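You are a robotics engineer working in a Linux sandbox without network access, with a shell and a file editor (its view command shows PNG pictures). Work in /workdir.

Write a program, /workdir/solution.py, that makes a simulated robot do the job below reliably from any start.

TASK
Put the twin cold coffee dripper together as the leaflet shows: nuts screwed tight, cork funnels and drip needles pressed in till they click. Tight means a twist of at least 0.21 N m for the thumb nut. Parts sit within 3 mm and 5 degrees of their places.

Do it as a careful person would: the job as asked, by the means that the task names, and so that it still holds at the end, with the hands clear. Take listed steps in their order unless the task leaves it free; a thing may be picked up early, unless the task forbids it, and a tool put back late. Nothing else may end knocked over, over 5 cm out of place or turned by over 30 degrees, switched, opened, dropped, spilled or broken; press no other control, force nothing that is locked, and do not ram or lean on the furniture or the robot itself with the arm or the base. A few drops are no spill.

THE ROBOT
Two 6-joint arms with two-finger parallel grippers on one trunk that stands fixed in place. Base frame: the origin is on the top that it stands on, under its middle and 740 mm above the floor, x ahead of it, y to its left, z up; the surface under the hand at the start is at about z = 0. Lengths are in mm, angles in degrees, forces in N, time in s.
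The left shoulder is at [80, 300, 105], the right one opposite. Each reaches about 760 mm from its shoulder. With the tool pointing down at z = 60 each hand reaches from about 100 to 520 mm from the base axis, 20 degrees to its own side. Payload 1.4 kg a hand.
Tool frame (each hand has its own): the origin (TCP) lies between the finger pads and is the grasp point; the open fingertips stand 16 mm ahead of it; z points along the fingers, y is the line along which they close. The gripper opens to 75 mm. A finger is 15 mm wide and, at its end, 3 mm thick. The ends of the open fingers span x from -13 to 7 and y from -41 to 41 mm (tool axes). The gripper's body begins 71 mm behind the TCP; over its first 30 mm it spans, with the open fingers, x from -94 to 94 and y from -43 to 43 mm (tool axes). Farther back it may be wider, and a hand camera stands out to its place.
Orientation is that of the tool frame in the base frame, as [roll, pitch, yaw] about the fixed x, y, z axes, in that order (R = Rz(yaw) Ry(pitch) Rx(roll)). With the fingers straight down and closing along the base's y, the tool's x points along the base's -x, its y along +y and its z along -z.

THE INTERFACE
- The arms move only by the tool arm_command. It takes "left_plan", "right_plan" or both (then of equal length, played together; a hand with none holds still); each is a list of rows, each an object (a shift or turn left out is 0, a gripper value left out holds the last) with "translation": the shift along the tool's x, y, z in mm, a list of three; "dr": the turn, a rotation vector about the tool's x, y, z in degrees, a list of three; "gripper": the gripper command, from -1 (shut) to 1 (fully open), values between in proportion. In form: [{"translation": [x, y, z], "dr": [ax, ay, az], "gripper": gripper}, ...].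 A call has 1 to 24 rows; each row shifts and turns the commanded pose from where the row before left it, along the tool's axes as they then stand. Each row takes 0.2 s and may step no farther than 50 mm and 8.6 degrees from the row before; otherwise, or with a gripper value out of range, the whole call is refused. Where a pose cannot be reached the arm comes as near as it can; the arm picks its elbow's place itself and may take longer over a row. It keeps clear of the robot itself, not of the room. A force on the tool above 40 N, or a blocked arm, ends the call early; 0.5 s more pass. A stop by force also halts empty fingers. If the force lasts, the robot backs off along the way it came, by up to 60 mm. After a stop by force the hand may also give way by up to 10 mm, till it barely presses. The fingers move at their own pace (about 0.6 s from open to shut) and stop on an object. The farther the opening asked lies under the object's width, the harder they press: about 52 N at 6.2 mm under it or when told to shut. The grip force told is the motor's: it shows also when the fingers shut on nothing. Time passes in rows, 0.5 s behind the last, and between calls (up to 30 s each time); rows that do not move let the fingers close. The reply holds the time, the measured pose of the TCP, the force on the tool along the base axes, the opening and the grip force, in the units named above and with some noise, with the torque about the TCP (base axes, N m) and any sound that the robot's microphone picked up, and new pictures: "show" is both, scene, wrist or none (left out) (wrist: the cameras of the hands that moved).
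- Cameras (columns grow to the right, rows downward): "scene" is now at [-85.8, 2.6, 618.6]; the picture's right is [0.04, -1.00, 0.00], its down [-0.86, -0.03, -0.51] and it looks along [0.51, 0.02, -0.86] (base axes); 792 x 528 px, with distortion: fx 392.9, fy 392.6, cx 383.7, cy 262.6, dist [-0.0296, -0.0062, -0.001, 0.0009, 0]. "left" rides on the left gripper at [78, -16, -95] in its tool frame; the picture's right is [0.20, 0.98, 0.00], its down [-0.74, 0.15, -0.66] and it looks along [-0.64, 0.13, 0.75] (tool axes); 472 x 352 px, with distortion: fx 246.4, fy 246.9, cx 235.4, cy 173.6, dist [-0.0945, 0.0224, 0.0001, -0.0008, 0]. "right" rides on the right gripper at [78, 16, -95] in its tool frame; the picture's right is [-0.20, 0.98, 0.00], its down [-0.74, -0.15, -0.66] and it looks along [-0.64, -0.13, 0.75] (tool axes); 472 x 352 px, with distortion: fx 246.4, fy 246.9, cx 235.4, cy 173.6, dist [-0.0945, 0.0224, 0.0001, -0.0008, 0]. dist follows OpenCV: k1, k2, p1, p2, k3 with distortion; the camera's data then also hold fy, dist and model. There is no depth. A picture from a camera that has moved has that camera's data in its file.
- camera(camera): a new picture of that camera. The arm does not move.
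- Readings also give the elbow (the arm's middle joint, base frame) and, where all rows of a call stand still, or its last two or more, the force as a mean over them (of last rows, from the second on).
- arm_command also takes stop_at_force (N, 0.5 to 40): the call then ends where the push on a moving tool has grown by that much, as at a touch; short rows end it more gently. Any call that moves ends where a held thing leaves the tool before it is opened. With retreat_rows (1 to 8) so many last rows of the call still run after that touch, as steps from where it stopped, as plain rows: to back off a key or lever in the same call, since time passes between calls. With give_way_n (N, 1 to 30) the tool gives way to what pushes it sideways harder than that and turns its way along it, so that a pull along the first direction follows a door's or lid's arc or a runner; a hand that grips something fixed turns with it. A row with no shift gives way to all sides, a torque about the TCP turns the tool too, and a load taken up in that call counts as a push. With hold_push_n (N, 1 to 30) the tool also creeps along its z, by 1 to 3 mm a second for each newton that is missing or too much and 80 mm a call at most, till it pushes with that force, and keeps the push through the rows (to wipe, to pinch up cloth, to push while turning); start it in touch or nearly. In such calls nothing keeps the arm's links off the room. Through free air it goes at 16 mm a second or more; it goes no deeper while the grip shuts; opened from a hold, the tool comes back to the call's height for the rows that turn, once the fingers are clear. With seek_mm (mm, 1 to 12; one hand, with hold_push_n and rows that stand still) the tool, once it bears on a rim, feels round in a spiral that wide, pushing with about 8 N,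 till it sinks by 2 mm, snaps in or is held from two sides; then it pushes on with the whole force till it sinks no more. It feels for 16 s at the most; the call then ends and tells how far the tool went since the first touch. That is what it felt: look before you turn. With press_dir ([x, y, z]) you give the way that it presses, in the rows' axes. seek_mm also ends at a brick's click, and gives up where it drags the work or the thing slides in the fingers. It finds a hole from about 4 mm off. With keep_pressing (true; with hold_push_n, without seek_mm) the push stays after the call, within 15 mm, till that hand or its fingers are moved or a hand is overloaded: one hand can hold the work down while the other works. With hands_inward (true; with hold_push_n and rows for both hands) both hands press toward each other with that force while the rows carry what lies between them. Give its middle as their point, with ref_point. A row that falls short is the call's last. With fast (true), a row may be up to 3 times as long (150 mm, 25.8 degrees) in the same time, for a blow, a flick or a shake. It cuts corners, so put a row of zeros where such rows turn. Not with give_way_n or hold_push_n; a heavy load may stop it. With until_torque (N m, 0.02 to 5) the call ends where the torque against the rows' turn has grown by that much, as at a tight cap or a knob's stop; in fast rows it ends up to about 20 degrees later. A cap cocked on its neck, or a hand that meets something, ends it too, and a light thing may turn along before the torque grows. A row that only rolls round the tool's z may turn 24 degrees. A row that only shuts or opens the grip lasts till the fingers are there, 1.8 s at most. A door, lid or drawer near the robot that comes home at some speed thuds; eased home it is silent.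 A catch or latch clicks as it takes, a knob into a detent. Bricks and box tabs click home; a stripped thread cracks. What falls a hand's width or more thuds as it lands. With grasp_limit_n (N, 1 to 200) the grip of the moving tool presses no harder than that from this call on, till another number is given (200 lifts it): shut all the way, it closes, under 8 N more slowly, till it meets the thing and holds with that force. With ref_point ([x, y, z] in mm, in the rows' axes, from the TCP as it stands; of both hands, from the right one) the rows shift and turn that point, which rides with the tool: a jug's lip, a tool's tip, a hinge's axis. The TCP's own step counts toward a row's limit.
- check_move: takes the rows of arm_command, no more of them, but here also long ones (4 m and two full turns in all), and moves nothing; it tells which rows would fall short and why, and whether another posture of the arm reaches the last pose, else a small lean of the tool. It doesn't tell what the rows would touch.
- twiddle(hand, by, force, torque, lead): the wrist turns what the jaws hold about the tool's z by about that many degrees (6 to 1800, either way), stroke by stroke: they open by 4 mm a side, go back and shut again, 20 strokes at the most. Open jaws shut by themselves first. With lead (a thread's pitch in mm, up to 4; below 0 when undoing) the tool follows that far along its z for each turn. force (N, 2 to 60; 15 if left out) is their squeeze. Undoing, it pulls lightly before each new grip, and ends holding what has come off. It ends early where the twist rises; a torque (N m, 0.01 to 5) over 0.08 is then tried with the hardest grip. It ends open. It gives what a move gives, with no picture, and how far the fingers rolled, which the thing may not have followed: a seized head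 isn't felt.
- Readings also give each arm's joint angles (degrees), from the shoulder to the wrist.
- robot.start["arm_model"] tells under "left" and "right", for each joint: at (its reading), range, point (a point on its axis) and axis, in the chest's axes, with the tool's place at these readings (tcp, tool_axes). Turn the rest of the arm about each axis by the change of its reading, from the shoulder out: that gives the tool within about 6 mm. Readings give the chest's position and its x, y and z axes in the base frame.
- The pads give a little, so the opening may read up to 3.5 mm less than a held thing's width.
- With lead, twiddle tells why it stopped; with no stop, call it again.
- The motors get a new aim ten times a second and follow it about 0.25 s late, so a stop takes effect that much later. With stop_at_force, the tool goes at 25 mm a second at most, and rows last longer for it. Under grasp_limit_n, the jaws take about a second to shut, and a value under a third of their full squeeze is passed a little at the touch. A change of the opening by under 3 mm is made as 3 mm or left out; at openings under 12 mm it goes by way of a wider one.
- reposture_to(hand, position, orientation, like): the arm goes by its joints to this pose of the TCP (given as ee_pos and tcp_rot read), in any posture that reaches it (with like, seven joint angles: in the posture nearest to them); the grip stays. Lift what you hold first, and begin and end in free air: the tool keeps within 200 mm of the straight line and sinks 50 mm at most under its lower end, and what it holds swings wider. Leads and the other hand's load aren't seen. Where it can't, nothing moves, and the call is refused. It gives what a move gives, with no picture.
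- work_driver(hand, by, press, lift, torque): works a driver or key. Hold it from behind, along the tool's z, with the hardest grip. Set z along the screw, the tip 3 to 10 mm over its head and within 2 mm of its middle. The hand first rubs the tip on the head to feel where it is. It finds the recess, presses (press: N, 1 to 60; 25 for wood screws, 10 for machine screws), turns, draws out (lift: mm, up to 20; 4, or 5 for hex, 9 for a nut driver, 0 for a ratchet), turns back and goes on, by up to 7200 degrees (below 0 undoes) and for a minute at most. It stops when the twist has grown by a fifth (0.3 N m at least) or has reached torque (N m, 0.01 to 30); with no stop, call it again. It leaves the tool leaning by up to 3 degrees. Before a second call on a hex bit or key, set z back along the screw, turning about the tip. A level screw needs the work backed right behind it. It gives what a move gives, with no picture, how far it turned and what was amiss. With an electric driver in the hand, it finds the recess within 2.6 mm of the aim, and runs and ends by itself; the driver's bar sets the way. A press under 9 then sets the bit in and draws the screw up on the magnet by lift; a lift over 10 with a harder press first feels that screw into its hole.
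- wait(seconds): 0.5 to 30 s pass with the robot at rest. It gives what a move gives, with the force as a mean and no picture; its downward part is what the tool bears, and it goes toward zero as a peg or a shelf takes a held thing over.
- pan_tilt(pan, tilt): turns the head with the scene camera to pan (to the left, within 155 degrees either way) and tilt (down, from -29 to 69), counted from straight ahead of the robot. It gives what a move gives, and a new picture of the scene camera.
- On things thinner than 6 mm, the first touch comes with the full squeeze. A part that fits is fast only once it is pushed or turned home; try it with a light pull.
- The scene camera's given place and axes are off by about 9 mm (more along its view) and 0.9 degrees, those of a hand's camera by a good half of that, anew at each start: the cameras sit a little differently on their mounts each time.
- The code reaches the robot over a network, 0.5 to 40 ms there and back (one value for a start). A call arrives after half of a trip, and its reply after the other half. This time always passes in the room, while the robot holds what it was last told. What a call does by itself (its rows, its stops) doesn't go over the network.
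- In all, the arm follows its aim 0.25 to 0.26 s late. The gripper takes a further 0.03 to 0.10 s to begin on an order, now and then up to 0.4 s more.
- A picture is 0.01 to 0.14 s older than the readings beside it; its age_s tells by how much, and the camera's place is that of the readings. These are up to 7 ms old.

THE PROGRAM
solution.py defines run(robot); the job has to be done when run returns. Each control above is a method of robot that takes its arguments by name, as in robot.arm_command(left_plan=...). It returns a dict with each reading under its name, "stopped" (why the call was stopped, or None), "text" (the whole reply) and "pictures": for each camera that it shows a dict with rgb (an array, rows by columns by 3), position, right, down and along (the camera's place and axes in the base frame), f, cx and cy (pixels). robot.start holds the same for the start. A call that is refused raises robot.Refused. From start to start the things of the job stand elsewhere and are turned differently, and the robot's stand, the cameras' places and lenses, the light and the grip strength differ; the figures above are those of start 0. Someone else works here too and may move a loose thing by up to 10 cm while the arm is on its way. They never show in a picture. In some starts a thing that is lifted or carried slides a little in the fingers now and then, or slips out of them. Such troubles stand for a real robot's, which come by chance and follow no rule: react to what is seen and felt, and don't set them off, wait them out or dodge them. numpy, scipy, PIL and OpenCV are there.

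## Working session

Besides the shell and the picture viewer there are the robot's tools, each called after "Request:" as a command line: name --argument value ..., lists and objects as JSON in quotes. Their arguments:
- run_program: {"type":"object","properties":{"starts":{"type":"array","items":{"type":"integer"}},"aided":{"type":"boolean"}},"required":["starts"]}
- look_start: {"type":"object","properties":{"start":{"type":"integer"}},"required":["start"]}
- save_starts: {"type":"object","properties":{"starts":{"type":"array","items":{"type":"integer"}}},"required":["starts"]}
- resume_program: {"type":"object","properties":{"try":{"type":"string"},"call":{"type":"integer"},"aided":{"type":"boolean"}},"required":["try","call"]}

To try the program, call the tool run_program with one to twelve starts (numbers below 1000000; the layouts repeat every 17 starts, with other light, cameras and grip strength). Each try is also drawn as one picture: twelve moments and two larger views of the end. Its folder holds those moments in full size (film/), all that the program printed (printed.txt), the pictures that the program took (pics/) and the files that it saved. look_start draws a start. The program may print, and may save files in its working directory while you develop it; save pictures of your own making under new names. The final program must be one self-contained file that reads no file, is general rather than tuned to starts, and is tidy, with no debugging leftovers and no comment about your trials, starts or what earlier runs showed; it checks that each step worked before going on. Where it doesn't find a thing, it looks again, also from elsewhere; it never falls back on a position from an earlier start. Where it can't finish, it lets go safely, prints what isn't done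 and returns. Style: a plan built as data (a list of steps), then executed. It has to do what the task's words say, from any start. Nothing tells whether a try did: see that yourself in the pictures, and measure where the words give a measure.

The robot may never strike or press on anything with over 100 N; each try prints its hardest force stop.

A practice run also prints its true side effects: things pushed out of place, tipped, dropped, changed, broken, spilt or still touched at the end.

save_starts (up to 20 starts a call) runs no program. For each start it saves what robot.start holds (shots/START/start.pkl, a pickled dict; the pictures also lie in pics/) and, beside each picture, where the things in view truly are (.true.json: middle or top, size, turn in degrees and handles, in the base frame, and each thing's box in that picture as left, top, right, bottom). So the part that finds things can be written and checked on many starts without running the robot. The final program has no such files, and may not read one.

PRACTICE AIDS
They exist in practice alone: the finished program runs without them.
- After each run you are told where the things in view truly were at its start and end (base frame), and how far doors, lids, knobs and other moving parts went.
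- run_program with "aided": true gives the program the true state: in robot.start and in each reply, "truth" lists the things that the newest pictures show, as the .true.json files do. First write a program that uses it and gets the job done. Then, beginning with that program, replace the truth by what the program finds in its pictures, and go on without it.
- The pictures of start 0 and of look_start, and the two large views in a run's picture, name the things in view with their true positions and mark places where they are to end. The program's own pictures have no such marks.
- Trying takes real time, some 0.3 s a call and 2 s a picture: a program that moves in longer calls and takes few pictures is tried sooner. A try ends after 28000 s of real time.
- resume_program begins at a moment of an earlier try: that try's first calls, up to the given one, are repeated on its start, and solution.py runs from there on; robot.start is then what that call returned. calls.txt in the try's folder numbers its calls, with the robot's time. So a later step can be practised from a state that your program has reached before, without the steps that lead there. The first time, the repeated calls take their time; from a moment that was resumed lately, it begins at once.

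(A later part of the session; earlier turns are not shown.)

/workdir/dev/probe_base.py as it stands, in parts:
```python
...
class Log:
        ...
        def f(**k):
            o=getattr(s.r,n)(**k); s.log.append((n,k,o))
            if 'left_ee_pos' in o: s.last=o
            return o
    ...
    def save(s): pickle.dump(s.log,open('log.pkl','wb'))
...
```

Request:
run_program --starts '[0]' --aided true

```text
start 0: the program ran to its end; ended at 38 s after 44 calls; force stops 0; side effects: none; picture: runs/002_start0/film.png
truly, at the start (base frame, mm): dripper shelf middle [245.0, -30.0, 17.0], turned -90.0 degrees; dripper leg middle [490.0, 20.0, 76.0], turned -90.0 degrees; coffee flask middle [113.0, -52.0, 36.0], turned -65.0 degrees; grounds cup middle [398.0, 277.0, 34.0], turned -13.0 degrees; mesh filter middle [231.0, 335.0, 30.0], turned 12.0 degrees; water tank middle [506.0, 275.0, 48.0], turned -175.0 degrees; tank lid middle [464.0, 172.0, 8.0], turned 104.0 degrees; dripper leg middle [490.0, -80.0, 76.0], turned -90.0 degrees; coffee flask middle [235.0, -333.0, 36.0], turned -85.0 degrees; grounds cup middle [339.0, -254.0, 34.0], turned -24.0 degrees; mesh filter middle [132.0, -232.0, 30.0], turned -8.0 degrees; water tank middle [653.0, -326.0, 48.0], turned -99.0 degrees; tank lid middle [477.0, -155.0, 8.0], turned -170.0 degrees; cork funnel middle [106.0, 101.0, 8.0], turned 166.0 degrees; thumb nut middle [200.0, 244.0, 8.0], turned -12.0 degrees; drip needle middle [230.0, -217.0, 52.0], turned 90.0 degrees
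truly, at the end (base frame, mm): dripper shelf middle [245.0, -30.0, 17.0], turned -90.0 degrees; dripper leg middle [490.0, 20.0, 76.0], turned -90.0 degrees; coffee flask middle [113.0, -52.0, 36.0], turned -65.0 degrees; grounds cup middle [398.0, 277.0, 34.0], turned -13.0 degrees; mesh filter middle [231.0, 335.0, 30.0], turned 12.0 degrees; water tank middle [506.0, 275.0, 48.0], turned -175.0 degrees; tank lid middle [464.0, 172.0, 8.0], turned 104.0 degrees; dripper leg middle [490.0, -80.0, 76.0], turned -90.0 degrees; coffee flask middle [235.0, -333.0, 36.0], turned -85.0 degrees; grounds cup middle [339.0, -254.0, 34.0], turned -24.0 degrees; mesh filter middle [132.0, -232.0, 30.0], turned -8.0 degrees; water tank middle [653.0, -326.0, 48.0], turned -99.0 degrees; tank lid middle [477.0, -155.0, 8.0], turned -170.0 degrees; cork funnel middle [106.0, 101.0, 8.0], turned 166.0 degrees; thumb nut middle [200.0, 244.0, 8.0], turned -12.0 degrees; drip needle middle [230.0, -217.0, 52.0], turned 90.0 degrees
force: 0.0
right_joint angles: [-33.5, -31.6, 0.0, 104.8, 47.4, 87.1, -1.9]
right_elbow: [-38.8, -235.0, 330.0]
chest position: [-0.1, -0.0, 105.1]
chest axes: [[1.0, 0.0, 0.0], [0.0, 1.0, 0.0], [0.0, 0.0, 1.0]]
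head pan, tilt: [0.0, 55.1]
[{'name': 'dripper shelf', 'centre': [245.0, -30.0, 17.0], 'size': [264.0, 58.0, 10.0], 'yaw': -90.0, 'tilt': 0, 'foot_top_z': [12.0, 22.0]}, {'name': 'dripper leg', 'centre': [490.0, 20.0, 76.0], 'size': [16.0, 56.0, 144.0], 'yaw': -90.0, 'tilt': 0, 'foot_top_z': [4.0, 148.0]}, {'name': 'coffee flask', 'centre': [113.0, -52.0, 36.0], 'size': [54.0, 54.0, 72.0], 'yaw': -65.0, 'tilt': 0, 'foot_top_z': [0.0, 72.0]}, {'name': 'grounds cup', 'centre': [398.0, 277.0, 34.0], 'size': [54.0, 54.0, 68.0], 'yaw': -13.0, 'tilt': 0, 'foot_top_z': [0.0, 68.0]}, {'name': 'mesh filter', 'centre': [231.0, 335.0, 30.0], 'size': [46.0, 46.0, 60.0], 'yaw': 12.0, 'tilt': 0, 'foot_top_z': [0.0, 60.0]}, {'name': 'water tank', 'centre': [506.0, 275.0, 48.0], 'size': [56.0, 56.0, 95.0], 'yaw': -175.0, 'tilt': 0, 'foot_top_z': [0.0, 95.0]}, {'name': 'tank lid', 'centre': [464.0, 172.0, 8.0], 'size': [56.0, 56.0, 16.0], 'yaw': 104.0, 'tilt': 0, 'foot_top_z': [0.0, 16.0]}, {'name': 'dripper leg', 'centre': [490.0, -80.0, 76.0], 'size': [16.0, 56.0, 144.0], 'yaw': -90.0, 'tilt': 0, 'foot_top_z': [4.0, 148.0]}, {'name': 'coffee flask', 'centre': [235.0, -333.0, 36.0], 'size': [54.0, 54.0, 72.0], 'yaw': -85.0, 'tilt': 0, 'foot_top_z': [0.0, 72.0]}, {'name': 'grounds cup', 'centre': [339.0, -254.0, 34.0], 'size': [54.0, 54.0, 68.0], 'yaw': -24.0, 'tilt': 0, 'foot_top_z': [0.0, 68.0]}, {'name': 'mesh filter', 'centre': [132.0, -232.0, 30.0], 'size': [46.0, 46.0, 60.0], 'yaw': -8.0, 'tilt': 0, 'foot_top_z': [0.0, 60.0]}, {'name': 'water tank', 'centre': [653.0, -326.0, 48.0], 'size': [56.0, 56.0, 95.0], 'yaw': -99.0, 'tilt': 0, 'foot_top_z': [0.0, 95.0]}, {'name': 'tank lid', 'centre': [477.0, -155.0, 8.0], 'size': [56.0, 56.0, 16.0], 'yaw': -170.0, 'tilt': 0, 'foot_top_z': [0.0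, 16.0]}, {'name': 'cork funnel', 'centre': [106.0, 101.0, 8.0], 'size': [56.0, 56.0, 16.0], 'yaw': 166.0, 'tilt': 0, 'foot_top_z': [0.0, 16.0]}, {'name': 'thumb nut', 'centre': [200.0, 244.0, 8.0], 'size': [28.0, 28.0, 16.0], 'yaw': -12.0, 'tilt': 0, 'foot_top_z': [0.0, 16.0]}, {'name': 'drip needle', 'centre': [230.0, -217.0, 52.0], 'size': [16.0, 16.0, 88.0], 'yaw': 90.0, 'tilt': 0, 'foot_top_z': [8.0, 96.0]}]
taken dict_keys(['stopped', 'text', 'taken', 'truth', 'pictures'])
```

```bash
cd /workdir; ls runs/002_start0 runs/002_start0/*/; grep -v "^\[{'name" runs/002_start0/printed.txt | cut -c1-400 | grep -v -E "^(right_|chest|head)" | head -120
```

```text
runs/002_start0:
calls.txt
film
film.png
log.pkl
pics
printed.txt
solution.py

runs/002_start0/film/:
00_0s.png
01_5s.png
02_10s.png
03_15s.png
04_21s.png
05_26s.png
06_26s.png
07_31s.png
08_37s.png
09_38s.png
10_38s.png
11_38s.png

runs/002_start0/pics/:
000_left.json
000_left.png
000_right.json
000_right.png
000_scene.json
000_scene.png
033_left.json
033_left.png
038_left.json
038_left.png
040_left.json
040_left.png
042_left.json
042_left.png
045_left.json
045_left.png
047_left.json
047_left.png
050_scene.json
050_scene.png
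051_scene.json
051_scene.png
/workdir/runs/002_start0 2 3.13.15 (main, Aug  5 2026, 12:25:43) [GCC 15.3.0]
['Refused', 'start']
zero 1.0 [394.7, 296.1, 116.6] [-179.8, -1.4, -179.8] [0.1, 0.7, -0.5] [0.5, 25.3, 0.0, 75.8, 80.4, 89.8, 0.6] None
zero 1.9 [394.7, 296.1, 116.6] [-179.8, -1.4, -179.8] [-0.5, -0.1, 0.1] [0.5, 25.3, 0.0, 75.8, 80.4, 89.8, 0.6] None
zero 2.9 [394.7, 296.1, 116.6] [-179.8, -1.4, -179.8] [-0.2, 0.6, 0.1] [0.5, 25.3, 0.0, 75.8, 80.4, 89.8, 0.6] None
clock: 2.9
left_ee_pos: [394.7, 296.1, 116.6]
left_tcp_rot: [-179.8, -1.4, -179.8]
left_contact_force: [-0.2, 0.6, 0.1]
left_mean force: [-0.29, 0.19, -0.23]
left_moment: [0.01, -0.03, 0.02]
left_grip_width: 75.0
left_gripper_force: 0.0
left_joint angles: [0.5, 25.3, 0.0, 75.8, 80.4, 89.8, 0.6]
left_elbow: [193.0, 298.9, 344.1]
left joints allow a turn about the tool's z of: [120.0, -120.0]
[0, 0, -40] 3.6 [393.8, 296.3, 148.4] [-179.8, -1.2, -179.8] [-3.2, 0.0, -2.7] [0.4, 25.8, 0.0, 67.7, 87.8, 89.8, 0.6] None
[0, 0, 1] 4.3 [393.9, 295.8, 148.3] [-179.8, -1.2, -179.8] [-3.5, 0.0, -2.4] [0.5, 25.8, 0.0, 67.7, 87.7, 89.8, 0.7] None
[0, 0, 1] 5.1 [394.7, 296.5, 148.1] [-179.8, -1.0, -179.8] [-3.9, -0.4, -1.4] [0.4, 25.8, 0.0, 67.7, 87.5, 89.8, 0.6] None
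[0, 0, 1] 5.8 [394.7, 296.0, 148.1] [-179.8, -1.0, -179.8] [1.1, -0.4, 1.9] [0.5, 25.8, 0.0, 67.7, 87.5, 89.8, 0.7] None
[0, 0, 1] 6.6 [395.2, 296.3, 147.5] [-179.8, -0.9, -179.8] [0.1, -0.1, 0.9] [0.5, 25.8, 0.0, 67.9, 87.2, 89.8, 0.6] None
[0, 0, 1] 7.3 [395.4, 296.1, 146.0] [-179.8, -0.9, -179.8] [0.8, 0.5, 1.1] [0.5, 25.7, 0.0, 68.3, 86.9, 89.8, 0.7] None
[0, 0, 1] 8.1 [395.4, 296.1, 146.0] [-179.8, -0.9, -179.8] [0.7, 0.0, 1.2] [0.5, 25.7, 0.0, 68.3, 86.9, 89.8, 0.7] None
[0, 0, 1] 8.8 [394.4, 295.7, 144.0] [-179.8, -1.2, -179.8] [1.8, 0.1, 1.3] [0.5, 25.7, 0.0, 68.9, 86.6, 89.8, 0.7] None
[0, 0, 1] 9.5 [394.6, 295.7, 142.8] [-179.8, -1.2, -179.9] [1.4, 0.0, 1.2] [0.5, 25.7, 0.0, 69.1, 86.4, 89.8, 0.7] None
[0, 0, -8] 10.3 [393.0, 295.4, 146.3] [-179.8, -1.6, -179.9] [-5.1, 0.2, -4.8] [0.6, 25.8, 0.0, 68.3, 87.5, 89.8, 0.7] None
[0, 1, 0] 11.0 [394.6, 296.1, 147.6] [-179.8, -1.2, -179.8] [-2.5, -0.6, -1.6] [0.4, 25.8, 0.0, 67.9, 87.5, 89.8, 0.6] None
[0, 1, 0] 11.8 [394.6, 296.5, 147.6] [-179.8, -1.1, -179.8] [-2.9, 0.7, -2.3] [0.4, 25.8, 0.0, 67.9, 87.5, 89.8, 0.6] None
[0, 1, 0] 12.5 [394.6, 297.0, 147.6] [-179.8, -1.1, -179.7] [-1.0, -0.8, -1.0] [0.3, 25.8, 0.0, 67.9, 87.5, 89.8, 0.6] None
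[0, 1, 0] 13.2 [394.6, 297.4, 147.6] [-179.8, -1.2, -179.7] [-4.9, -0.8, -1.5] [0.3, 25.8, 0.0, 67.8, 87.5, 89.8, 0.5] None
[0, 1, 0] 14.0 [394.5, 298.7, 147.7] [-179.8, -1.1, -179.7] [-3.3, -0.2, -1.8] [0.0, 25.8, 0.0, 67.8, 87.5, 89.8, 0.4] None
[0, -5, 0] 14.7 [394.3, 296.9, 147.8] [-179.8, -1.1, -179.8] [-3.5, 0.1, -1.5] [0.3, 25.8, 0.0, 67.8, 87.5, 89.8, 0.5] None
[1, 0, 0] 15.5 [394.2, 297.0, 147.8] [-179.8, -1.1, -179.9] [1.4, -0.5, 0.9] [0.3, 25.7, 0.0, 67.9, 87.4, 89.8, 0.5] None
[1, 0, 0] 16.2 [393.6, 297.0, 146.9] [-179.8, -1.2, -179.9] [2.4, 0.0, 1.1] [0.3, 25.7, 0.0, 68.1, 87.4, 89.8, 0.5] None
[1, 0, 0] 17.0 [393.5, 297.0, 146.8] [-179.8, -1.3, -179.9] [3.0, 1.1, 1.6] [0.3, 25.7, 0.0, 68.1, 87.4, 89.8, 0.5] None
[1, 0, 0] 17.7 [392.8, 297.0, 146.1] [-179.8, -1.5, -179.9] [4.7, 0.5, 2.5] [0.3, 25.7, 0.0, 68.5, 87.4, 89.8, 0.5] None
[1, 0, 0] 18.4 [390.4, 296.9, 145.3] [-179.8, -1.8, -179.9] [3.5, -0.5, 1.8] [0.3, 25.3, 0.0, 69.2, 87.3, 89.8, 0.5] None
wait 21.0 [390.3, 296.8, 145.3] [-179.8, -1.8, -179.9] [3.5, -0.1, 1.5] [0.3, 25.3, 0.0, 69.2, 87.3, 89.8, 0.5] None
clock: 21.0
left_ee_pos: [390.3, 296.8, 145.3]
left_tcp_rot: [-179.8, -1.8, -179.9]
left_contact_force: [3.5, -0.1, 1.5]
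left_mean force: [3.52, 0.46, 1.24]
left_moment: [0.01, 0.04, -0.03]
left_grip_width: 75.0
left_gripper_force: 0.1
left_joint angles: [0.3, 25.3, 0.0, 69.2, 87.3, 89.8, 0.5]
left_elbow: [193.0, 299.0, 344.1]
{'stopped': None, 'text': 'left hand would fall short: row 1 (row 1: joint 4 at its end (1 is at the shoulder); short by 197.0 mm and 0.0 degrees; no clear posture reaches the last pose from here)', 'left hand would fall short': 'row 1 (row 1: joint 4 at its end (1 is at the shoulder); short by 197.0 mm and 0.0 degrees; no clear posture reaches the last pose from here)', 'truth': [{'name': 'drippe
rep 22.4 [300.2, -450.2, 298.2] [-179.7, 59.5, 150.2] [1.8, 1.4, 3.3] [-33.4, -31.6, 0.0, 104.8, 47.4, 87.2, -1.9] None
clock: 22.4
left_ee_pos: [390.3, 296.7, 145.3]
left_tcp_rot: [-179.8, -1.8, -179.9]
left_contact_force: [3.3, 0.2, 1.7]
left_moment: [0.0, 0.01, -0.02]
left_grip_width: 75.0
left_gripper_force: 0.0
left_joint angles: [0.3, 25.3, 0.0, 69.2, 87.3, 89.8, 0.5]
left_elbow: [193.0, 299.0, 344.1]
[380, 120, 300] [30. 90.  0.]
rep 23.9 [380.7, 119.1, 303.0] [-63.5, 89.7, -93.7] [2.2, 0.5, 0.0] [28.8, -32.9, 0.0, 132.2, -9.4, 88.6, 0.3] None
zero 24.8 [380.7, 119.0, 302.9] [-65.2, 89.7, -95.4] [1.7, -0.6, 1.3] [28.8, -32.9, 0.0, 132.2, -9.4, 88.6, 0.3] None
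refused it found no way there; nothing moved
refused it found no way there; nothing moved
[400, 30, 200] [180.  40. 140.]
rep 26.2 [400.4, 33.9, 200.0] [179.7, 40.3, 140.4] [-4.1, 3.9, -4.4] [37.9, 9.2, 0.0, 84.0, 46.5, 89.2, -1.4] None
zero 27.1 [400.3, 32.5, 200.7] [179.7, 40.2, 140.2] [-2.2, 2.5, -2.0] [38.0, 9.5, 0.0, 83.4, 46.9, 89.1, -1.4] None
[250, 30, 130] [180.  30. 130.]
rep 28.2 [251.5, 27.9, 130.9] [179.9, 29.9, 129.7] [3.5, -2.3, 1.9] [55.6, -4.5, 0.0, 110.0, 44.8, 92.7, 4.6] None
zero 29.1 [251.4, 28.0, 130.6] [179.9, 29.9, 129.7] [2.1, -3.0, 2.8] [55.6, -4.5, 0.0, 110.0, 44.8, 92.7, 4.6] None
[300, 100, 90] [180.  50. 140.]
rep 30.3 [301.6, 98.5, 92.3] [-180.0, 49.9, 140.1] [2.6, -3.4, 2.4] [39.9, -23.2, 0.0, 142.4, 10.8, 90.0, 0.0] None
zero 31.2 [300.6, 99.4, 90.3] [180.0, 49.8, 140.1] [1.6, -1.9, 1.0] [39.9, -23.3, 0.0, 142.9, 10.7, 90.0, 0.0] None
[150, 200, 100] [180.   0. 130.]
rep 32.4 [150.1, 203.2, 98.1] [179.7, -0.3, 129.9] [-0.2, 0.3, -2.5] [48.1, -20.9, 0.0, 127.8, 73.5, 90.3, -2.0] None
zero 33.3 [149.9, 203.1, 98.2] [179.7, -0.3, 129.9] [0.2, 1.0, -0.7] [48.1, -20.9, 0.0, 127.8, 73.5, 90.3, -2.0] None
[420, 230, 150] [180.  20. 170.]
rep 34.5 [417.8, 229.2, 150.1] [-179.8, 20.3, 170.6] [-5.0, 0.4, -3.0] [11.2, 11.3, 0.0, 86.4, 62.0, 90.4, 1.7] None
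zero 35.5 [417.9, 229.7, 150.1] [-179.8, 20.3, 170.6] [-3.0, 0.3, -1.6] [11.1, 11.3, 0.0, 86.4, 62.0, 90.4, 1.7] None
clock: 35.5
left_ee_pos: [417.9, 229.7, 150.1]
left_tcp_rot: [-179.8, 20.3, 170.6]
left_contact_force: [-3.0, 0.3, -1.6]
left_mean force: [-3.6, 0.28, -1.95]
left_moment: [-0.02, 0.0, 0.03]
left_grip_width: 75.0
left_gripper_force: 0.0
left_joint angles: [11.1, 11.3, 0.0, 86.4, 62.0, 90.4, 1.7]
left_elbow: [130.2, 285.9, 364.1]
left joints allow a turn about the tool's z of: [120.0, -120.0]
clock: 37.8
left_ee_pos: [300.5, 450.2, 302.6]
left_tcp_rot: [-179.8, 60.6, -149.4]
left_contact_force: [1.0, -1.0, -0.8]
left_moment: [0.0, -0.04, 0.05]
left_grip_width: 75.0
left_gripper_force: 0.0
left_joint angles: [-33.3, -32.1, 0.0, 104.8, 46.7, 87.4, -1.3]
left_elbow: [-41.0, 234.2, 328.9]
taken dict_keys(['stopped', 'text', 'taken', 'truth', 'pictures'])
```

```bash
cd /workdir; cat > dev/mont.py <<'EOF'
import sys
from PIL import Image, ImageDraw
def mont(files,out,cols=3,scale=1.0):
    ims=[Image.open(f).convert('RGB') for f in files]
    ims=[i.resize((int(i.width*scale),int(i.height*scale)),Image.LANCZOS) for i in ims]
    w=max(i.width for i in ims);h=max(i.height for i in ims)
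    M=Image.new('RGB',(w*cols,h*((len(ims)+cols-1)//cols)))
    for k,i in enumerate(ims):
        ImageDraw.Draw(i).text((3,3),files[k].split('/')[-1],fill=(255,0,255))
        M.paste(i,((k%cols)*w,(k//cols)*h))
    M.save(out)
if __name__=='__main__': mont(sys.argv[4:],sys.argv[1],int(sys.argv[2]),float(sys.argv[3]))
EOF
python3 dev/mont.py /tmp/a.png 3 1.3 runs/002_start0/pics/0{33,38,40,42,45,47}_left.png; head -5 runs/002_start0/calls.txt | cut -c1-200
```

```text
1 1.0 s arm_command
2 1.9 s arm_command
3 2.9 s arm_command
4 3.6 s arm_command
5 4.3 s arm_command
```

View /tmp/a.png

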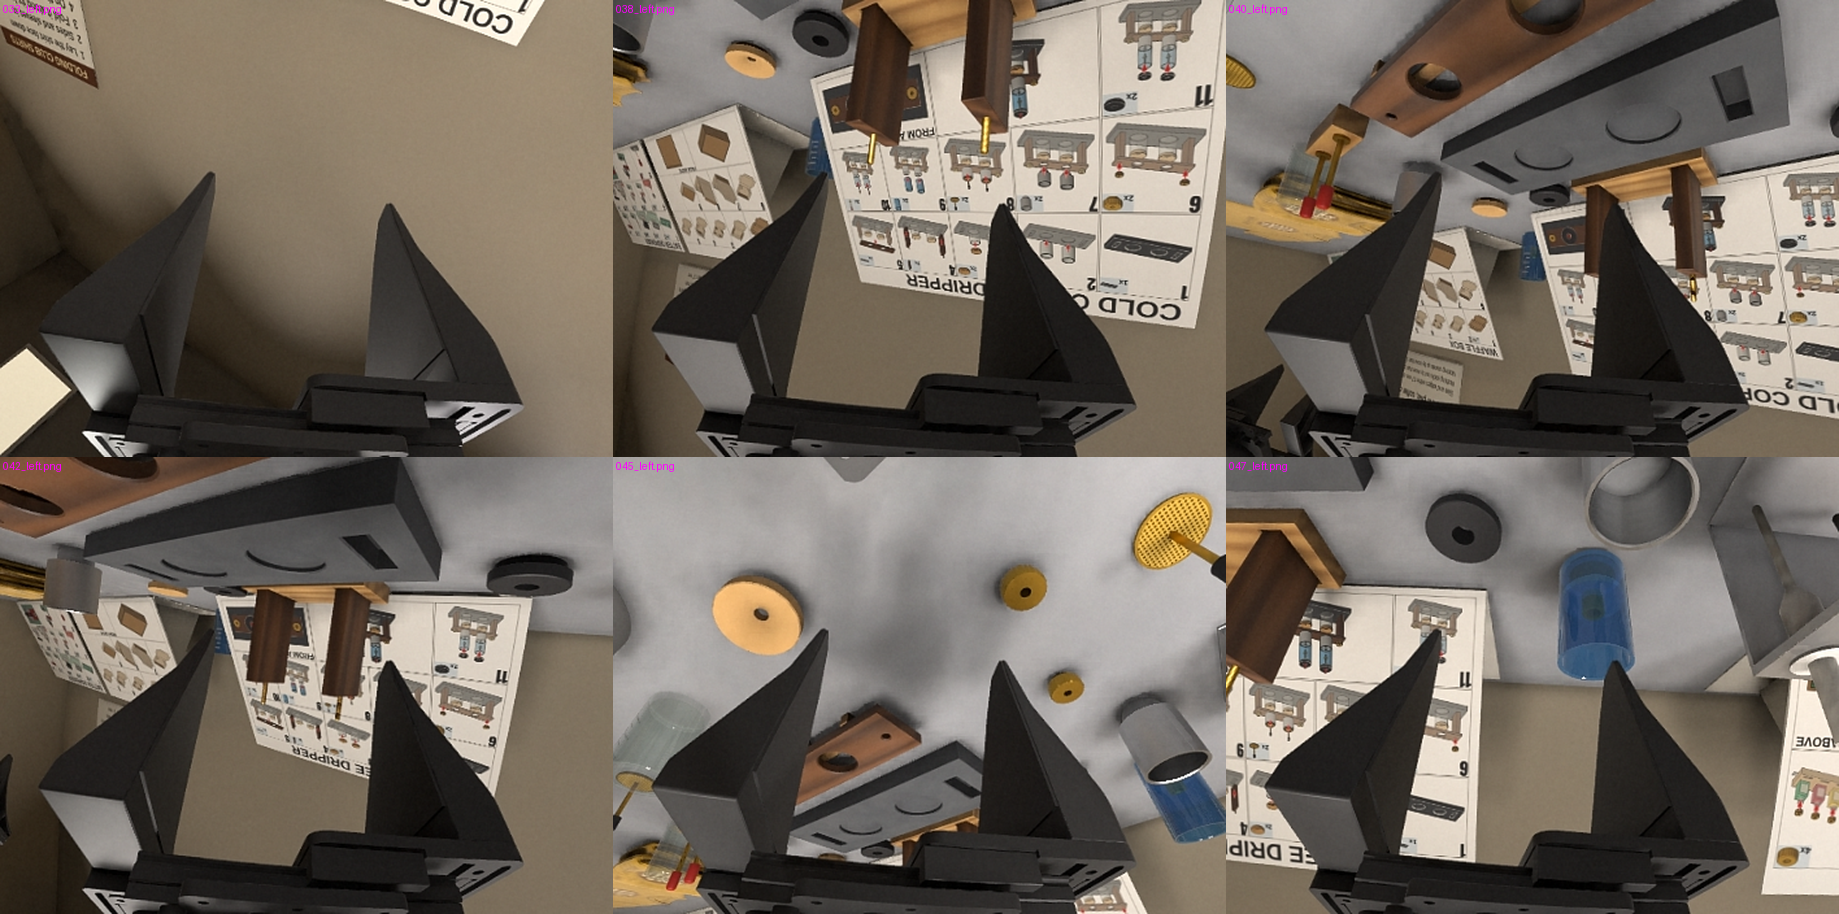

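View /workdir/runs/002_start0/film.png

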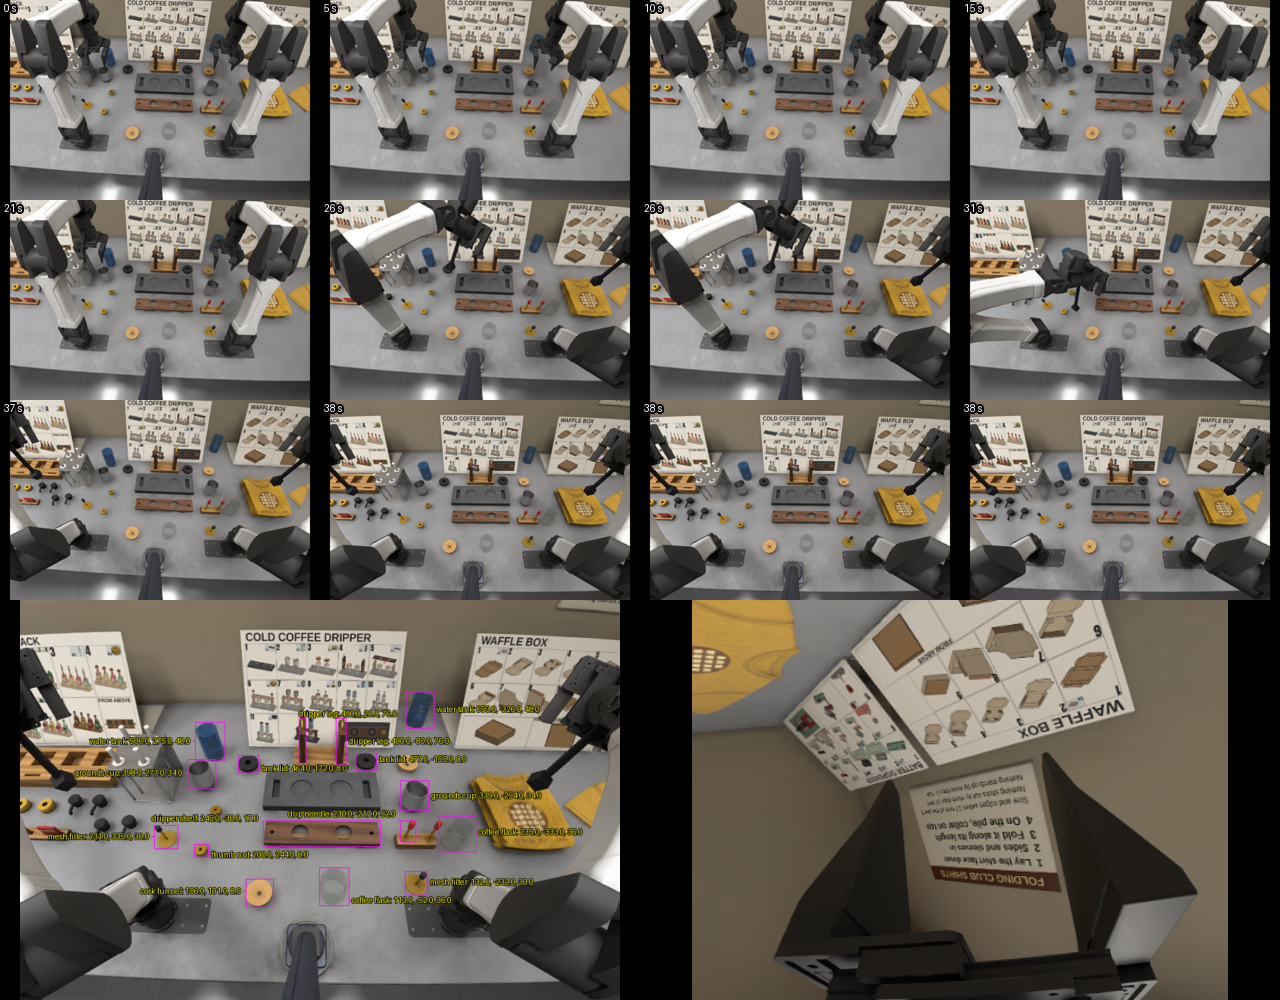

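```bash
cd /workdir; cat > dev/ik.py <<'EOF'
import numpy as np
from scipy.spatial.transform import Rotation as Rot
def rx(a): c,s=np.cos(np.radians(a)),np.sin(np.radians(a)); return np.array([[1,0,0],[0,c,-s],[0,s,c]])
def ry(a): c,s=np.cos(np.radians(a)),np.sin(np.radians(a)); return np.array([[c,0,s],[0,1,0],[-s,0,c]])
def rz(a): c,s=np.cos(np.radians(a)),np.sin(np.radians(a)); return np.array([[c,-s,0],[s,c,0],[0,0,1]])
LIM=np.array([[-148,148],[-88,118],[2,175],[-88,88],[-88,88],[-118,118]])
def inner(q7,side):
    return np.array([-side*q7[0],q7[1],q7[3],q7[4],-side*(q7[5]-90),-side*q7[6]])
def fk(q,side):
    B=np.array([60,300*side,0.]);A=rz(q[0]);S=B+A@[20,0,105.1]
    E=S+A@ry(q[1])@[0,0,264];J=E+A@ry(q[1]+q[2])@[-60,0,245];R4=A@ry(q[1]+q[2]+q[3]);W=J+R4@[0,0,74]
    R=R4@rx(q[4])@rz(q[5]);return W+R@[44,0,166.3],R,(S,E,J,W)
def ik(p,R,side):
    W=p-R@[44,0,166.3]-[60,300*side,0]
    a=np.degrees(np.arctan2(W[1],W[0]));M=rz(-a)@R
    pitch=np.degrees(np.arctan2(M[0,2],M[2,2]))%360;psi=-np.degrees(np.arcsin(M[1,2]));gam=np.degrees(np.arctan2(M[1,0],M[1,1]))
    r=np.hypot(W[0],W[1])-20-74*np.sin(np.radians(pitch));h=W[2]-105.1-74*np.cos(np.radians(pitch))
    L=np.hypot(60,245);d=np.hypot(r,h);c=(d*d-264**2-L*L)/(2*264*L)
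    if abs(c)>1: return None
    e=np.arccos(c);q2=np.degrees(np.arctan2(r,h)-np.arctan2(L*np.sin(e),264+L*np.cos(e)));q3=np.degrees(e+np.arctan2(60,245))
    return np.array([a,q2,q3,pitch-q2-q3,psi,gam])
def margin(q): return -99 if q is None else min((q-LIM[:,0]).min(),(LIM[:,1]-q).min())
def tool(az,lean): return rz(az)@ry(180-lean)
EOF
python3 - <<'EOF'
import sys; sys.path.insert(0,'dev')
from ik import *
import pickle
np.set_printoptions(precision=1,suppress=True,linewidth=200)
for s in range(17):
    d=pickle.load(open(f'shots/{s}/start.pkl','rb'))
    o=[]
    for h,sd in (('left',1),('right',-1)):
        q=inner(d[h+'_joint angles'],sd);p,R,_=fk(q,sd);o+=[p-d[h+'_ee_pos']]
    c=d['pictures']['scene']
    print(s,d['chest position'],o,d['left_ee_pos'],d['right_ee_pos'],d['head pan, tilt'],c['position'],c['f'],c['rgb'].shape,d['pictures']['left']['f'],d['pictures']['left']['rgb'].shape,d['pictures']['left']['dist'][0])
print('lean feasibility: min |lean| (cam below +, cam on top -), any azimuth')
for z in (40,90,140,180,220,260,300,340,380):
    row=[]
    for y in (300,200,100,0,-100,-200):
        p=np.array([365,y,z])
        res=[]
        for sg in (1,-1):
            ok=[l for l in range(0,95,5) if any(margin(ik(p,tool(az,sg*l),1))>4 for az in range(-180,180,5))]
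            res.append(f'{ok[0]:2d}-{ok[-1]:2d}' if ok else '  -  ')
        row.append('/'.join(res))
    print(z,' | '.join(row))
EOF
```

```text
0 [-0.1, -0.0, 105.1] [array([-0.3, -0.3, -0.2]), array([-0. ,  0.3, -0. ])] [394.8, 296.3, 116.6] [397.9, -296.4, 120.8] [2.0, 59.1] [-85.8   2.6 618.6] 392.9 (528, 792, 3) 246.4 (352, 472, 3) -0.0945
1 [-0.2, 0.0, 105.2] [array([0. , 0.1, 0.1]), array([-0. ,  0.3, -0. ])] [395.9, 296.0, 111.8] [398.1, -296.1, 124.7] [6.9, 51.2] [-76.8  10.1 629.5] 369.5 (528, 792, 3) 246.4 (352, 472, 3) -0.0945
2 [-0.0, -0.1, 105.0] [array([ 0.1, -0.3,  0. ]), array([-0.2,  0.1, -0. ])] [396.1, 296.1, 115.5] [397.2, -296.2, 121.1] [10.6, 59.1] [-87.1  13.7 618.6] 447.1 (528, 792, 3) 246.4 (352, 472, 3) -0.0945
3 [-0.2, -0.1, 105.0] [array([0. , 0.2, 0.3]), array([ 0.5, -0.1, -0.1])] [218.2, 617.0, 109.6] [395.2, -296.0, 123.2] [35.4, 61.4] [-102.    41.2  615.8] 401.4 (528, 792, 3) 246.4 (352, 472, 3) -0.0945
4 [0.0, -0.2, 105.1] [array([ 0.2, -0.1,  0.1]), array([ 0.1,  0.1, -0.1])] [386.2, 221.5, 137.0] [397.0, -296.5, 120.6] [-9.5, 50.4] [-76.4 -14.  630.7] 351.7 (528, 792, 3) 246.4 (352, 472, 3) -0.0945
5 [-0.0, -0.1, 105.0] [array([ 0.2,  0.2, -0.1]), array([0.3, 0. , 0.5])] [187.9, 627.9, 113.2] [398.8, -296.6, 120.5] [20.6, 58.3] [-89.5  26.5 619.7] 380.4 (528, 792, 3) 246.4 (352, 472, 3) -0.0945
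6 [0.0, 0.0, 105.0] [array([-0.1, -0. ,  0.2]), array([ 0.2,  0. , -0.2])] [298.1, 243.0, 128.4] [188.7, -627.7, 118.2] [-30.5, 59.6] [-96.6 -37.3 618. ] 355.8 (528, 792, 3) 246.4 (352, 472, 3) -0.0945
7 [0.1, -0.1, 105.1] [array([0. , 0.1, 0.1]), array([-0.5, -0.1,  0.1])] [396.8, 295.7, 124.8] [396.7, -295.7, 121.6] [22.9, 57.0] [-89.1  30.  621.5] 374.2 (528, 792, 3) 246.4 (352, 472, 3) -0.0945
8 [0.2, 0.2, 105.1] [array([-0.2,  0.3,  0.2]), array([ 0.5, -0.4, -0.1])] [393.9, 296.3, 115.5] [397.0, -295.8, 121.0] [7.9, 59.2] [-86.6  10.1 618.5] 447.8 (528, 792, 3) 246.4 (352, 472, 3) -0.0945
9 [0.0, -0.1, 105.1] [array([-0.4, -0.3, -0. ]), array([-0.3, -0.1,  0.2])] [160.2, 541.4, 124.8] [397.3, -296.0, 120.8] [26.5, 53.9] [-87.7  36.1 625.7] 408.3 (528, 792, 3) 246.4 (352, 472, 3) -0.0945
10 [-0.0, -0.1, 105.0] [array([-0.1, -0.1,  0.2]), array([ 0.5, -0.3,  0.4])] [397.3, 295.6, 108.8] [397.4, -296.1, 120.5] [-0.1, 56.5] [-82.4  -0.1 622.1] 401.5 (528, 792, 3) 246.4 (352, 472, 3) -0.0945
11 [0.1, 0.0, 105.0] [array([-0.1,  0.1,  0.6]), array([-0.1, -0. ,  0.1])] [396.8, 296.0, 120.9] [397.1, -296.1, 126.3] [7.1, 60.5] [-88.2   9.  616.8] 418.9 (528, 792, 3) 246.4 (352, 472, 3) -0.0945
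12 [0.1, 0.1, 105.1] [array([ 0.1, -0.4,  0.2]), array([-0.4,  0. ,  0.3])] [396.9, 295.9, 115.7] [397.0, -296.4, 121.2] [20.2, 61.1] [-92.9  24.7 616.1] 399.8 (528, 792, 3) 246.4 (352, 472, 3) -0.0945
13 [0.1, 0.0, 105.0] [array([-0. , -0.1,  0.1]), array([0.1, 0.3, 0.2])] [188.8, 628.1, 120.2] [397.4, -296.2, 125.5] [26.6, 52.3] [-86.   37.1 628. ] 374.8 (528, 792, 3) 246.4 (352, 472, 3) -0.0945
14 [-0.0, -0.1, 105.1] [array([ 0.1, -0.2, -0. ]), array([-0.2,  0.3, -0.3])] [159.9, 541.8, 124.9] [397.3, -296.2, 120.8] [19.3, 52.0] [-81.7  27.5 628.4] 387.4 (528, 792, 3) 246.4 (352, 472, 3) -0.0945
15 [-0.1, -0.0, 105.1] [array([-0.1, -0. , -0.1]), array([ 0.1, -0.2, -0. ])] [396.3, 296.4, 115.2] [397.4, -296.1, 120.8] [21.3, 61.2] [-93.4  26.  616. ] 395.6 (528, 792, 3) 246.4 (352, 472, 3) -0.0945
16 [0.2, -0.1, 105.0] [array([ 0.2,  0.3, -0.2]), array([-0.2, -0.6,  0.3])] [188.0, 627.9, 107.0] [398.5, -296.1, 120.5] [26.8, 54.0] [-88.1  36.3 625.5] 444.1 (528, 792, 3) 246.4 (352, 472, 3) -0.0945
lean feasibility: min |lean| (cam below +, cam on top -), any azimuth
40  0-85/ 0-85 |  0-85/ 0-85 |  0-85/ 0-85 |  0-90/ 0-85 |  0-90/ 0-80 | 30-90/30-80
90  0-90/ 0-85 |  0-90/ 0-85 |  0-90/ 0-85 |  0-90/ 0-85 | 20-90/10-80 | 35-90/40-80
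140  0-90/ 0-85 |  0-90/ 0-85 |  0-90/ 0-85 | 10-90/ 5-80 | 25-90/20-80 | 40-90/55-80
180 10-90/10-85 | 10-90/10-85 | 15-90/10-80 | 20-90/20-80 | 30-90/30-80 | 45-90/80-80
220 15-90/25-80 | 20-90/20-80 | 20-90/25-80 | 25-90/30-80 | 35-90/40-80 | 50-90/  -  
260 25-90/35-80 | 25-90/35-80 | 30-90/35-80 | 30-90/40-80 | 40-90/50-80 | 55-90/  -  
300 35-90/45-80 | 35-90/45-80 | 35-90/45-80 | 40-90/50-80 | 50-90/65-80 | 65-90/  -  
340 40-90/55-80 | 40-90/55-80 | 45-90/55-80 | 45-90/60-80 | 55-90/  -   | 70-90/  -  
380 50-90/70-75 | 50-90/65-75 | 50-90/65-80 | 55-90/75-75 | 65-90/  -   | 75-90/  -  
```

```bash
cd /workdir; cat > dev/vis.py <<'EOF'
import numpy as np, cv2, pickle, json
from scipy.spatial.transform import Rotation as Rot
class Cam:
    def __init__(s,p,rgb=None):
        s.t=np.array(p['position'],float); s.R=Rot.from_matrix(np.c_[p['right'],p['down'],p['along']]).as_matrix()
        s.f=np.array([p['f'],p['fy']]); s.c=np.array([p['cx'],p['cy']]); s.k=np.array(p['dist']); s.rgb=p.get('rgb',rgb)
    def proj(s,P,R=None,t=None):
        Q=(np.asarray(P,float)-(s.t if t is None else t))@(s.R if R is None else R)
        z=np.maximum(Q[...,2],1e-3); x=Q[...,0]/z;y=Q[...,1]/z;r2=np.minimum(x*x+y*y,3);k=s.k
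        d=1+r2*(k[0]+r2*k[1])
        return np.stack([(x*d+2*k[2]*x*y+k[3]*(r2+2*x*x))*s.f[0]+s.c[0],(y*d+k[2]*(r2+2*y*y)+2*k[3]*x*y)*s.f[1]+s.c[1]],-1)
    def ray(s,uv):
        uv=np.array(uv,float).reshape(-1,1,2)
        n=cv2.undistortPointsIter(uv,np.array([[s.f[0],0,s.c[0]],[0,s.f[1],s.c[1]],[0,0,1]]),s.k,None,None,(3,30,1e-9)).reshape(-1,2)
        return np.c_[n,np.ones(len(n))]@s.R.T
    def onz(s,uv,z):
        d=s.ray(uv); return s.t+d*((z-s.t[2])/d[:,2])[:,None]
def circ(c,r,z,n=60):
    a=np.linspace(0,2*np.pi,n); return np.c_[c[0]+r*np.cos(a),c[1]+r*np.sin(a),np.full(n,z)]
def draw(img,uv,S,col=(0,255,0)):
    if np.abs(uv).max()<3000: cv2.polylines(img,[np.round(((uv+.5)*S-.5)*8).astype(np.int32)],False,col,1,cv2.LINE_AA,3)
def boxlines(c,sz,z0,z1):
    x,y=sz[0]/2,sz[1]/2;L=[]
    P=[(-x,-y),(x,-y),(x,y),(-x,y)]
    for i in range(4):
        a,b=P[i],P[(i+1)%4]
        for z in (z0,z1): L.append(np.linspace([c[0]+a[0],c[1]+a[1],z],[c[0]+b[0],c[1]+b[1],z],12))
        L.append(np.linspace([c[0]+a[0],c[1]+a[1],z0],[c[0]+a[0],c[1]+a[1],z1],5))
    return L
def overlay(cam,truth,S=2):
    img=cv2.resize(cam.rgb,None,fx=S,fy=S,interpolation=cv2.INTER_CUBIC)
    for t in truth:
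        c=t['centre'];z0,z1=t['foot_top_z']
        if ((np.array(c)-cam.t)@cam.R)[2]<30: continue
        if t['size'][0]==t['size'][1]:
            for z in (z0,z1): draw(img,cam.proj(circ(c,t['size'][0]/2,z)),S)
        else:
            for l in boxlines(c,t['size'][1::-1],z0,z1): draw(img,cam.proj(l),S)
    return img
def save(f,img): cv2.imwrite(f,img[...,::-1])
EOF
python3 - <<'EOF'
import sys; sys.path.insert(0,'dev')
from vis import *
log=pickle.load(open('runs/002_start0/log.pkl','rb'))
truth=log[0][2]['truth']
ims=[]
for n,k,o in log:
    for c,p in o.get('pictures',{}).items():
        if c!='scene': ims.append(overlay(Cam(p),truth,1.3))
        else: sc=overlay(Cam(p),truth,2)
ims=[ims[i] for i in (0,1,3,4,6,7)]
save('/tmp/a.png',np.vstack([np.hstack(ims[:3]),np.hstack(ims[3:6])]))
save('/tmp/b.png',sc[150:900,200:1400])
EOF
```

```text
(no output)
```

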